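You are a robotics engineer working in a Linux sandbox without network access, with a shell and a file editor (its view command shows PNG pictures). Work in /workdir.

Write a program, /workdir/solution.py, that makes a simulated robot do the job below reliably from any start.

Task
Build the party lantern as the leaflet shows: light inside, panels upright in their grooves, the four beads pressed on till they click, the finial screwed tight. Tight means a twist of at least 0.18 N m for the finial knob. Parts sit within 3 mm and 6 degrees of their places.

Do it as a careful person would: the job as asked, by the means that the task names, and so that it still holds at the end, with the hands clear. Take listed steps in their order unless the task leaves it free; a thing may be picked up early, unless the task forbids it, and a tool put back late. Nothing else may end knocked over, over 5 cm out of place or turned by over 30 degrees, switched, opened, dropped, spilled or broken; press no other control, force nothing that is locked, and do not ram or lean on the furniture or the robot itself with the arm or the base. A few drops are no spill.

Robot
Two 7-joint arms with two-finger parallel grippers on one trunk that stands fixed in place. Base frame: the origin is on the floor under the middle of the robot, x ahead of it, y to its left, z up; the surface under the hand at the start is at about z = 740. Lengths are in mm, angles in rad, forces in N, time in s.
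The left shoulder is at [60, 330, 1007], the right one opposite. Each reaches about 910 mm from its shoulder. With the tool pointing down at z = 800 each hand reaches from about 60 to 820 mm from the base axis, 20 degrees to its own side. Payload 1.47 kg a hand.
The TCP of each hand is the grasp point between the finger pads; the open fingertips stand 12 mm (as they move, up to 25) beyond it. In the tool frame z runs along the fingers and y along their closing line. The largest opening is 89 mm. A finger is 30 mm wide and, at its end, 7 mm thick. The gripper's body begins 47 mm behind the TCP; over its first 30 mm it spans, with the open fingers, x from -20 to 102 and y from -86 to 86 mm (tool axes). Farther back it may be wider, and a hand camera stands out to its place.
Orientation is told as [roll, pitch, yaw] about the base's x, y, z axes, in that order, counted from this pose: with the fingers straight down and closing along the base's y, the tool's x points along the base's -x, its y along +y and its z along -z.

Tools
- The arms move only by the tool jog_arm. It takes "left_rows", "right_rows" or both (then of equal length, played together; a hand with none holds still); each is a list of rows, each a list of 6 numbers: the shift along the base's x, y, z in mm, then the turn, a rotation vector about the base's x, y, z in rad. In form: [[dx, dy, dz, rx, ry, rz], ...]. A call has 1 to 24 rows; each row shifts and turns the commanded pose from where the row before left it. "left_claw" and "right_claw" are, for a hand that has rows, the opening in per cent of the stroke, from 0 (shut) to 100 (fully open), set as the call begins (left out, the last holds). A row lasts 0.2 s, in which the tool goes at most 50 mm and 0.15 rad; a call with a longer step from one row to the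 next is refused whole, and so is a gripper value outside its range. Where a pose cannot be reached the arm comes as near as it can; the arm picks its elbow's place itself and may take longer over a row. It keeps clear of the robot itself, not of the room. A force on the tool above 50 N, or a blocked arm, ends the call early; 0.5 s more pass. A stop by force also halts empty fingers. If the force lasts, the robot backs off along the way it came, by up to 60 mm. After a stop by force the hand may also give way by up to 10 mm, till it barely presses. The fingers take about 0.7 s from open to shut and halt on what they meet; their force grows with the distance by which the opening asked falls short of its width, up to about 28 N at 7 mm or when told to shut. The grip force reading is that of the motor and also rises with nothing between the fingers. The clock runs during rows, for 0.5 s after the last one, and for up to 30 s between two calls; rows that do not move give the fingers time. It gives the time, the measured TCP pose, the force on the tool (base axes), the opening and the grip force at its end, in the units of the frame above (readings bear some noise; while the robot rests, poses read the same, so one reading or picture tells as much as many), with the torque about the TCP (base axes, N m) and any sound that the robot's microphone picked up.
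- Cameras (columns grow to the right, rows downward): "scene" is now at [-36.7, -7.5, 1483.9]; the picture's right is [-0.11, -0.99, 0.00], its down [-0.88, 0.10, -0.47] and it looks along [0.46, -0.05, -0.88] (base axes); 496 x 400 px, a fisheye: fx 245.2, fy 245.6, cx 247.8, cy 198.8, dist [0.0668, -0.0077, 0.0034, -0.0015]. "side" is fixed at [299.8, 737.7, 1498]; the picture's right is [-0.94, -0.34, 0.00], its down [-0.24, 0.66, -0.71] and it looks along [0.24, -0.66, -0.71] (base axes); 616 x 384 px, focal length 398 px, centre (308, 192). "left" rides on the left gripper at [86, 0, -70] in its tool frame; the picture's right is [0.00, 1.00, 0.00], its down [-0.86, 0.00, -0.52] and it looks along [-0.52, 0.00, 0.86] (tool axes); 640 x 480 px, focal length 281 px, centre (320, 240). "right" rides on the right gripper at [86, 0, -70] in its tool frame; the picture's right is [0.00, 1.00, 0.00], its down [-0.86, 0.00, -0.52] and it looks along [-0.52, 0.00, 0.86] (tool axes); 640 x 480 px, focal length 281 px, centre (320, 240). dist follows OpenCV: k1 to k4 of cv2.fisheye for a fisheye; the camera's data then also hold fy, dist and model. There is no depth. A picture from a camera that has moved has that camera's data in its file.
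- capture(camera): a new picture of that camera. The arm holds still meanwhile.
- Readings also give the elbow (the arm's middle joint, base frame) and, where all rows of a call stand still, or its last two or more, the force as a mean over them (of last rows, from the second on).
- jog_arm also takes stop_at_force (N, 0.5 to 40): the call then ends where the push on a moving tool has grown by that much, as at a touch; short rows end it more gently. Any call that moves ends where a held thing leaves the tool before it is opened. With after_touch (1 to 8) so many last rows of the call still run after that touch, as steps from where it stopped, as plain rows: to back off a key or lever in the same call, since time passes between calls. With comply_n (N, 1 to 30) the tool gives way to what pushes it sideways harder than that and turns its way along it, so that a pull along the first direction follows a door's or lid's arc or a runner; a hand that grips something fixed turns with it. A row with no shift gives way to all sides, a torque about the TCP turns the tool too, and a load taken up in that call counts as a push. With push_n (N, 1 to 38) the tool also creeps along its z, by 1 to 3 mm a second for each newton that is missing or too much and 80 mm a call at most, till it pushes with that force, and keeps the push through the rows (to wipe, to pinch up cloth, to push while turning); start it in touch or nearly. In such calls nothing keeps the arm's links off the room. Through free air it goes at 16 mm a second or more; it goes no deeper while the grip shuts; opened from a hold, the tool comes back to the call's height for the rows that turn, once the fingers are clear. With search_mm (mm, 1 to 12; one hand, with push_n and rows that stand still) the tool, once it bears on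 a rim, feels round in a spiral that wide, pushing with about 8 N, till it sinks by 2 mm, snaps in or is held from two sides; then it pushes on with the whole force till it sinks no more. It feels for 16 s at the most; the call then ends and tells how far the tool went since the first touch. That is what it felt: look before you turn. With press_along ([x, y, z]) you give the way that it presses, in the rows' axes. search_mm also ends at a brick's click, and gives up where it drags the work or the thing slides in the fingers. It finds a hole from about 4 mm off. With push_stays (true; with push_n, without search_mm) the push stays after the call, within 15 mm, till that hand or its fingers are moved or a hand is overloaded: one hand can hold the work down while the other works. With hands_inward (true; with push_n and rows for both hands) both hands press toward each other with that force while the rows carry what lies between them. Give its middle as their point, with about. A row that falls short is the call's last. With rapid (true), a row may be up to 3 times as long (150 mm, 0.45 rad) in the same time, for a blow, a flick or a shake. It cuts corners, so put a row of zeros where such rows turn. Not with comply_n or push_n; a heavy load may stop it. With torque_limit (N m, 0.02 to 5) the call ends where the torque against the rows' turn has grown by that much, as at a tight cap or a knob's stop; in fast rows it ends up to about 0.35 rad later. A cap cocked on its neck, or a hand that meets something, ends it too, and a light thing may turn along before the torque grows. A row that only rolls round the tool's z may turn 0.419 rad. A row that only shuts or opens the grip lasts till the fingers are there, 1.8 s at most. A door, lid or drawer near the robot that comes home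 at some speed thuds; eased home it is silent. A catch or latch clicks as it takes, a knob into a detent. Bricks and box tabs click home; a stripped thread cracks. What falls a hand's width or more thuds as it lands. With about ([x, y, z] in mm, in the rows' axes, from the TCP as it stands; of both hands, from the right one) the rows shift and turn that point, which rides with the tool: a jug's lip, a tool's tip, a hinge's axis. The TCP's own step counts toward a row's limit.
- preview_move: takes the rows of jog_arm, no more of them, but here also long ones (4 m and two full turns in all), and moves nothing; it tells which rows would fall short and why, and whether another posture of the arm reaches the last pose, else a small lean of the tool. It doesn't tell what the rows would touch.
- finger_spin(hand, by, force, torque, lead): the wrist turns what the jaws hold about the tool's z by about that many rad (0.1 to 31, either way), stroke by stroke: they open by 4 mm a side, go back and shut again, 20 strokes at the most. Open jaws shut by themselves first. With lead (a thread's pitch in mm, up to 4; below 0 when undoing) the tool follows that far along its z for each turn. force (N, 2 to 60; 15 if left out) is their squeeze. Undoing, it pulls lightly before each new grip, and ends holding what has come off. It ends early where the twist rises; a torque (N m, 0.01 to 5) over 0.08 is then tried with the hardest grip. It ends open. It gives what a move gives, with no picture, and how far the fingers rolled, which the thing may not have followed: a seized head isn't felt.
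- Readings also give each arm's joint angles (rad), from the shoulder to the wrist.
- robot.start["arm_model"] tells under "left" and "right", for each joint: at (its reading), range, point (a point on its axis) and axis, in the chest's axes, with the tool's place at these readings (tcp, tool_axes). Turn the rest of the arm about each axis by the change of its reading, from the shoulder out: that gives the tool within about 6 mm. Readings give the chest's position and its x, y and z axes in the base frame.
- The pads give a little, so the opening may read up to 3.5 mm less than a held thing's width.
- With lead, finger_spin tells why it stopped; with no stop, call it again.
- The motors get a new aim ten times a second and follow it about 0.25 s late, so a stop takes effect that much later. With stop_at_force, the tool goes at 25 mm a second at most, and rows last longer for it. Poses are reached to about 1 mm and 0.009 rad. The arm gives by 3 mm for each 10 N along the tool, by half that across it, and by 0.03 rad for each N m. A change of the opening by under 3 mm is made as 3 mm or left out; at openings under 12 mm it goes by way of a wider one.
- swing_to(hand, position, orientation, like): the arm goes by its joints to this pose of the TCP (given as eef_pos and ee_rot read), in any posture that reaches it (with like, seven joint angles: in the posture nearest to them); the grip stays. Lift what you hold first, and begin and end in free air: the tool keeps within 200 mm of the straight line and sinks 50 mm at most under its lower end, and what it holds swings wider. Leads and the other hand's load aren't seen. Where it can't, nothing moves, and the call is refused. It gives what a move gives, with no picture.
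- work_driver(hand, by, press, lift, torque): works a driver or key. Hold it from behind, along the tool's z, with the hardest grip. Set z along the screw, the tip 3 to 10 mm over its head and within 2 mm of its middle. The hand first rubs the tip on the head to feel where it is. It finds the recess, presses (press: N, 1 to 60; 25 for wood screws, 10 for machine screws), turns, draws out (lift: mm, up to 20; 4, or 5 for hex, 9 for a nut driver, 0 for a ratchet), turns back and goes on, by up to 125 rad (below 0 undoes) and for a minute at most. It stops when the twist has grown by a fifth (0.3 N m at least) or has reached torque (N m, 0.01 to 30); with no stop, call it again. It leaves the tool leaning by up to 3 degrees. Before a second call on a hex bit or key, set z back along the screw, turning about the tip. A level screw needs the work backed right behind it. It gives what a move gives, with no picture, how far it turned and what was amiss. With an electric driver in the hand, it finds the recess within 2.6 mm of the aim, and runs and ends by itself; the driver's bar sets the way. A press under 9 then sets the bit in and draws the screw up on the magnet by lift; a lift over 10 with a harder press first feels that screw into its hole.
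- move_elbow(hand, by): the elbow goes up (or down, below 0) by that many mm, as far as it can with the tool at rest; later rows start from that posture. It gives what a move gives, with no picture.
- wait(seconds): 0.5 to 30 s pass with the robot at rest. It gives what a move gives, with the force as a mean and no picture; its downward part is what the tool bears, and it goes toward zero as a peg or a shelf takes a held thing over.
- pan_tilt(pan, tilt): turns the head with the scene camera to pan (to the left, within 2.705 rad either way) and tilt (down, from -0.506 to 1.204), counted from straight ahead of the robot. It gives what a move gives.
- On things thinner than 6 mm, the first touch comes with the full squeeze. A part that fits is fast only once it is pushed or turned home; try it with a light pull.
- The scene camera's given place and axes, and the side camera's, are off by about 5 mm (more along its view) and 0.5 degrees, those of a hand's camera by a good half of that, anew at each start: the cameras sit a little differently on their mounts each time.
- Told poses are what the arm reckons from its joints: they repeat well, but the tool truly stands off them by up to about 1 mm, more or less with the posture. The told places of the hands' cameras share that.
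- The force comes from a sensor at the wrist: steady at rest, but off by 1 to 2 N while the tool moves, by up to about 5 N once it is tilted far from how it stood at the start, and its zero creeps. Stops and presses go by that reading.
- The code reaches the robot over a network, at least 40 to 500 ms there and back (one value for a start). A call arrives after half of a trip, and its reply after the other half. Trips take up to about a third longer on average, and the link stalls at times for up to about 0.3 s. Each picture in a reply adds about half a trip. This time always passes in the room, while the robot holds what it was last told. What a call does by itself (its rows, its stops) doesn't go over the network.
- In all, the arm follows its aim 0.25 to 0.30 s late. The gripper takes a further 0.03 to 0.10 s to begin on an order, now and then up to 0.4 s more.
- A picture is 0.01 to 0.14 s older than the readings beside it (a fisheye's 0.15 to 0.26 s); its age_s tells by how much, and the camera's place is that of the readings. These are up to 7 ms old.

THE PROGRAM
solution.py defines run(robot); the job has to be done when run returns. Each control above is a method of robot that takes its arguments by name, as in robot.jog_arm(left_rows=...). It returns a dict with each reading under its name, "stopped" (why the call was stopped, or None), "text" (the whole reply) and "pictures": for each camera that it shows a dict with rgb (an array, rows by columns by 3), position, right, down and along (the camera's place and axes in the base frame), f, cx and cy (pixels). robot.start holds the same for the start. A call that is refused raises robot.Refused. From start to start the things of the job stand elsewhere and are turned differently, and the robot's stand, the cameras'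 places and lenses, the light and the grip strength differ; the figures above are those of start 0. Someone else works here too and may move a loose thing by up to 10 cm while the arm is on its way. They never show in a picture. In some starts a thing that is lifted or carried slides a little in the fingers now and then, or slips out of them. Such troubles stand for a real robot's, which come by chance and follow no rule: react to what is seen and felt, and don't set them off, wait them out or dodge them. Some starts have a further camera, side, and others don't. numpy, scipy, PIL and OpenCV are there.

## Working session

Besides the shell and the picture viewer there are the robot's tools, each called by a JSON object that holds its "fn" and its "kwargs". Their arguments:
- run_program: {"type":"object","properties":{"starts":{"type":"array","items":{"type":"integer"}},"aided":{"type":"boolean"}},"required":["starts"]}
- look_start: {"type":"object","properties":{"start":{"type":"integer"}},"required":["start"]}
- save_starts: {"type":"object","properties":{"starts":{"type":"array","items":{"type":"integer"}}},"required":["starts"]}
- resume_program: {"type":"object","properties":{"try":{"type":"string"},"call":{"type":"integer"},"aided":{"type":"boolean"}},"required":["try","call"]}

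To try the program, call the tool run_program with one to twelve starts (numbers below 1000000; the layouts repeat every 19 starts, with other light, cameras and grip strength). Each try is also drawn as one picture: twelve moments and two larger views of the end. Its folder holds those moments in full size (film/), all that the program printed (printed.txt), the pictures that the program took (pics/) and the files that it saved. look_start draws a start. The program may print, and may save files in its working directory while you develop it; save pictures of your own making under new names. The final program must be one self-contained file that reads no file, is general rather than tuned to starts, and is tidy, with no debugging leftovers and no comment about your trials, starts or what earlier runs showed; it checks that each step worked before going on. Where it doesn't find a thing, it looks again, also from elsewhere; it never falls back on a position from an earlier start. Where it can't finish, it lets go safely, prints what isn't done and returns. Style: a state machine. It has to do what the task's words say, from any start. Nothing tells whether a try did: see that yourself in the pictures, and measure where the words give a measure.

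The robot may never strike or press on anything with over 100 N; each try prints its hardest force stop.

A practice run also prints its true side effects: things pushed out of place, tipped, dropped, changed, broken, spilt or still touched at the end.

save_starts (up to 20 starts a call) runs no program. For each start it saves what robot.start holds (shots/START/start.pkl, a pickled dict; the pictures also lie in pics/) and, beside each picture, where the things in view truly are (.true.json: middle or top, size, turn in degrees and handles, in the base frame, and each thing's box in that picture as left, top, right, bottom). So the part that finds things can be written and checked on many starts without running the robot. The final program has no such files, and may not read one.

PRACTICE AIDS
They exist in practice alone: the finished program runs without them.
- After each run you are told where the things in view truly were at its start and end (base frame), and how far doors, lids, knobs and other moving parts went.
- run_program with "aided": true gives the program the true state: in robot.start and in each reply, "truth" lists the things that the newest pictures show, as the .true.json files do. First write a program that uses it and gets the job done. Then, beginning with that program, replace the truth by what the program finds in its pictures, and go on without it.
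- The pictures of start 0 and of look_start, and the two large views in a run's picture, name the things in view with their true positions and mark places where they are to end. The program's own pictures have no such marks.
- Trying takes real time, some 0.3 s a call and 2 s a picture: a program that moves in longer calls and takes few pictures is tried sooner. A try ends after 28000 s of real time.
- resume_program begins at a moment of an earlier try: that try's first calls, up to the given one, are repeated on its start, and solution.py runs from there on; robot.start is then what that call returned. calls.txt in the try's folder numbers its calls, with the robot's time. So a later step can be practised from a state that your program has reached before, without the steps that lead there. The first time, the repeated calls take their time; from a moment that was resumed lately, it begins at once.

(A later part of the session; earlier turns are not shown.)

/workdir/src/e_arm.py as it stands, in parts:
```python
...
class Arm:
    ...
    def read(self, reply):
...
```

```bash
cd /workdir; cat > tt2.py <<'EOF'
import glob,re,collections
import numpy as np
cnt=collections.Counter()
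for d in sorted(glob.glob('runs/01[1-4]_start*')):
    L=open(d+'/log.txt').read().split('\n')
    st='';kind='';seq=[];out=[]
    for l in L+['== end call 0 clock 0 real 0 cpu 0 x 0 tries']:
        m=re.match(r'== (\w+) call (\d+) clock (\d+) real \d+ cpu \d+ (.*) (\d+) tries',l)
        if m:
            if st=='seat':
                cnt[kind]+=1
                if len(seq)>1: out.append(f'{kind}@{n}:'+' '.join(seq)+'>'+m[1])
            st,n,kind=m[1],m[2],m[4]; seq=[]
        m=re.match(r'\s+(lowered|searched) ([-\d.]+)',l)
        if m: seq.append(m[1][0]+'%.0f'%float(m[2]))
    if out: print(d[5:],out)
print(cnt)
EOF
python3 tt2.py
```

```text
011_start0 ['panel@170:l99 s19 l-0>release', 'top frame@233:l20 s0 l0>release']
011_start10 ['post@110:l12 s10 l10 s9>recover', 'post@124:l6 s5 l5 s4>release', 'panel@196:l8 s4 l3>recover', 'panel@210:l5 s3 l2>release']
011_start11 ['panel@211:l98 s17 l0>release', 'panel@240:l101 s95 l95 s93 l93>recover', 'panel@252:l93 s87 l86 s63 l63>recover', 'panel@265:l56 s50 l49>recover', 'panel@275:l37 s17 l17>release']
011_start13 ['post@86:l130 s50 l0>release', 'post@112:l134 s54 l3 s3 l3 s2>recover', 'post@135:l4 s3 l3 s3>release', 'panel@201:l98 s17 l-2>release', 'panel@245:l5 s3 l4>release']
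011_start15 ['finial@461:l10 s8 l8>screw']
011_start17 ['post@64:l129 s48 l-0>release', 'post@87:l130 s49 l-1>release', 'post@112:l130 s50 l-0>release', 'post@138:l129 s50 l1>release', 'panel@183:l99 s19 l-1>release', 'top frame@253:l20 s0 l0>release', 'bead@278:l9 s-0 l-0>click', 'bead@301:l10 s1 l1>click', 'bead@335:l11 s2 l2>click']
011_start18 ['panel@161:l99 s18 l-1>release', 'panel@211:l101 s99 l99>recover', 'panel@221:l119 s93 l93>recover', 'panel@231:l116 s90 l90>recover', 'panel@246:l115 s91 l91>recover', 'panel@256:l115 s91 l91>recover', 'panel@266:l116 s92 l92>recover', 'panel@279:l116 s92 l92 s91>recover', 'panel@290:l116 s92 l92>recover', 'panel@302:l116 s93 l93>recover']
014_start28 ['panel@165:l5 l5 s4>recover', 'panel@176:l4 l4 s4>release', 'panel@226:l5 l5 s4>recover', 'panel@237:l4 l4 s4>release']
014_start30 ['light@41:l5 l5 s4>recover']
014_start31 ['post@112:l129 l-1>release', 'top frame@244:l19 l18 s-1 l-1>release', 'bead@325:l10 l9>click']
Counter({'panel': 108, 'post': 98, 'bead': 77, 'light': 25, 'top frame': 21, 'large roof': 16, 'small roof': 16, 'finial': 15})
```

```bash
cd /workdir; python3 lg.py 014_start30 294 312 -w 190; python3 lg.py 014_start32 259 272 -w 190;  python3 lg.py 014_start32 272 600 -g 'TRUTH.*bead' -w 300 | head -8
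```

```text
# 014_start30
294 L[39.2 409.0 251.0 0 -0 1.5]x23 -> t525.8 [299.0 499.7 1090.0] [0.002 -0.007 -2.1] F[0.1 -0.4 -0.4] T[0.04 0.01 0.01] o88.3
295 swing_to hand=left position=[300.0, 500.0, 1090.0] orientation=[0.0, 0.0, -2.1315035838337906] like=[0.05, -0.72, -0.44, 2.23, -0.28, 1.58, 0.7237921323599315] -> t527.1 [300.2 500.1 108
 plan bead right 7.16 lean 90.00 0.90 (266.8,84.7,767.0 y-3.1 t0.0) (319.6,26.4,776.8 y180.0 t63.1) ok
== approach call 297 clock 527 real 2468 cpu 84 bead 5 tries 0
298 R[-21.0 359.6 0 -0.004 -0.008 3.3]x24 c35.96 -> t532.7 [278.4 -139.8 1090.5] [0 -0.002 -1.7] F[-0.5 0.5 0.7] T[-0.08 -0.08 -0.01] o32.4
299 R[-13.1 224.8 -278.2 -0.002 -0.001 1.6]x22 c35.96 -> t537.8 [265.0 84.8 811.9] [-0.003 0.002 -0.052] F[-0.9 0.4 0.3] T[-0.06 -0.13 -0.01] o32.4
 track bead (283.4,83.4,749.0 y175.8 t90.0) 0.87 58 moved 0.94
== grasp call 300 clock 538 real 2486 cpu 84 bead 5 tries 1
301 R[-0.837 -0.029 -0 -0 -0 -0.02]x1 -> t538.7 [264.7 84.7 812.0] [-0.002 0.002 -0.07] F[-0.7 0.5 0.8] T[-0.09 -0.1 0] o32.4
302 R[0 0 -45.0 0 0 0]x4 saf=6 -> t541.5 [264.4 85.1 766.9] [-0.002 0.002 -0.07] F[-0.6 0.9 0.9] T[-0.14 -0.08 0] o32.4
 track bead (283.9,83.5,748.9 y175.7 t90.0) 0.73 66 moved 0.50
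304 R[0 0 0 0 0 0]x1 c0.00 -> t542.6 [264.4 85.0 766.8] [-0.002 0.002 -0.07] F[-0.6 0.8 0.7] T[-0.14 -0.07 0] o17.3
305 R[0 0 28.0 0 0 0]x2 saf=20 -> t544.4 [264.2 84.8 795.3] [-0.002 0.002 -0.07] F[-0.6 0.3 0.6] T[-0.04 -0.08 0] o17.3
306 R[0 0 17.0 0 0 0]x1 -> t545.2 [264.6 84.8 811.5] [-0.002 0.002 -0.07] F[-0.7 0.8 0.7] T[-0.13 -0.09 0] o17.3
 held (-18.9,0.1,17.8 y-0.0 t90.0) 0.71 0.74 43
== carry call 307 clock 545 real 2502 cpu 85 bead 5 tries 1
308 R[46.1 -49.2 22.0 1.1 -0.93 -2.2]x24 -> t550.9 [310.5 36.7 834.3] [0.564 0.785 -2.4] F[-1.1 0.5 0.1] T[-0.05 -0.08 -0.05] o17.3
309 R[8.4 -9.0 0 0.418 -0.169 -0.259]x5 -> t552.4 [318.7 28.1 834.0] [-0.005 1.1 3.1] F[-1.6 0.5 -0.2] T[-0.03 -0.11 -0.06] o0.0 STOP stopped in row 5 (right hand): the held thing left the t
 TROUBLE the right arm was stopped: stopped in row 5 (right hand): the held thing left the tool; the commanded pose is now the measured one
== recover call 309 clock 552 real 2525 cpu 85 bead 5 tries 2
310 R[0 0 0 0 0 0]x1 c35.96 -> t553.6 [318.7 28.1 834.0] [-0.003 1.1 -3.1] F[-1.4 0.5 -0.3] T[-0.03 -0.12 -0.06] o32.1 TEXT heard: thud
311 R[0 0 55.0 0 0 0]x2 -> t554.6 [318.4 27.4 889.2] [-0.005 1.1 3.1] F[-1.6 0.4 0.1] T[-0.03 -0.11 -0.06] o32.1
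== choose call 311 clock 555 real 2535 cpu 85 bead 5 tries 2
== search call 311 clock 555 real 2535 cpu 85 bead 5 tries 2
312 R[28.6 -9.8 24.9 0.256 1.1 -0.441]x13 c100.00 -> t557.9 [348.0 18.0 914.7] [-0.002 0.002 2.6] F[-0.5 0.3 0.8] T[-0.05 -0.06 0] o88.3
# 014_start32
259 L[-214.8 141.5 -144.5 0.001 0.014 0.067]x11 c35.96 -> t480.6 [360.5 213.5 822.1] [-0.005 -0.017 -3.0] F[-0.3 -0.3 -0.1] T[0.03 -0.05 -0.01] o31.6
 track bead (361.0,211.9,749.0 y-4.7 t0.0) 0.93 58 moved 0.38
== grasp call 260 clock 481 real 2136 cpu 66 bead 6 tries 1
261 L[-0.203 -2.1 -0 -0 0 -0]x1 -> t481.9 [360.4 211.2 822.3] [-0.003 -0.014 -3.0] F[-0.4 0 -0.2] T[0 -0.06 -0.01] o31.6
262 L[0 0 -45.0 0 0 0]x4 saf=6 -> t484.9 [360.8 211.2 776.2] [-0.003 -0.015 -3.0] F[-0.3 -0.1 0] T[0.01 -0.04 -0.02] o31.6
 track bead (360.9,212.1,748.8 y-6.3 t0.0) 0.90 64 moved 0.19
264 L[0 0 0 0 0 0]x1 c0.00 -> t486.6 [360.9 211.1 776.5] [-0.003 -0.014 -3.0] F[-0.3 -0.3 0.2] T[0.03 -0.05 -0.01] o17.9
265 L[0 0 28.0 0 0 0]x2 saf=20 -> t488.4 [360.7 211.3 804.6] [-0.003 -0.014 -3.0] F[-0.4 0 -0.3] T[0 -0.05 -0.02] o17.9
266 L[0 0 17.0 0 0 -0]x1 -> t489.4 [361.4 210.9 822.0] [-0.003 -0.014 -3.0] F[-0.3 -0.1 -0.3] T[0.01 -0.04 -0.02] o17.9
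 TRUTH corner bead [361.0, 211.0, 805.0] y-84.0 t0.0
 held (-0.1,-0.1,27.4 y0.0 t0.0) 0.85 0.78 55
== carry call 267 clock 489 real 2183 cpu 67 bead 6 tries 1
268 L[106.2 -126.6 134.0 0 -0 -0.065]x10 -> t492.4 [466.5 83.4 955.8] [-0.009 -0.012 -3.0] F[-0.5 0 -0.2] T[-0.02 -0.06 -0.02] o0.0 STOP stopped in row 10 (left hand): the held thing left th
 TROUBLE the left arm was stopped: stopped in row 10 (left hand): the held thing left the tool; the commanded pose is now the measured one
== recover call 268 clock 492 real 2200 cpu 67 bead 6 tries 2
269 L[0 0 0 0 0 0]x1 c35.96 -> t493.8 [466.5 83.2 955.7] [-0.009 -0.012 -3.0] F[-0.2 0 -0.2] T[0 -0.03 -0.01] o32.0
270 L[0 0 55.0 0 0 0]x2 -> t495.0 [465.9 84.0 1010.0] [-0.009 -0.012 -3.0] F[-0.3 -0.2 -0.8] T[0.03 -0.04 -0.01] o32.0
== check call 270 clock 495 real 2214 cpu 67 bead 6 tries 2
 TRUTH corner bead [514.0, 110.0, 758.0] y-130.0 t90.0
 lantern (514.1,23.8,747.9 y-7.9 t0.0) 0.77 567
 checked (0.1,0.0,12.8 y0.0 t0.0) 0.06 49
== choose call 271 clock 495 real 2216 cpu 67 bead 5 tries 0
== inspect call 271 clock 495 real 2216 cpu 67 bead 5 tries 0
272 L[-143.6 -90.2 -156.8 -0.01 -0.012 -0.351]x10 c100.00 -> t498.3 [322.7 -7.1 854.6] [0 0 2.9] F[-0.2 -0.2 0] T[0.02 -0.03 -0.01] o88.8
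# 014_start32
286  TRUTH corner bead [330.0, -9.0, 796.0] y174.0 t0.0
289  TRUTH corner bead [452.0, -24.0, 922.0] y-130.0 t0.0
296  TRUTH blossom panel [506.0, -32.0, 819.0] y-8.0 t0.0 | blossom panel [521.0, 77.0, 819.0] y172.0 t0.0 | corner bead [451.0, -24.0, 895.0] y-129.0 t0.0
302  TRUTH corner bead [451.0, -24.0, 894.0] y-129.0 t0.0
```

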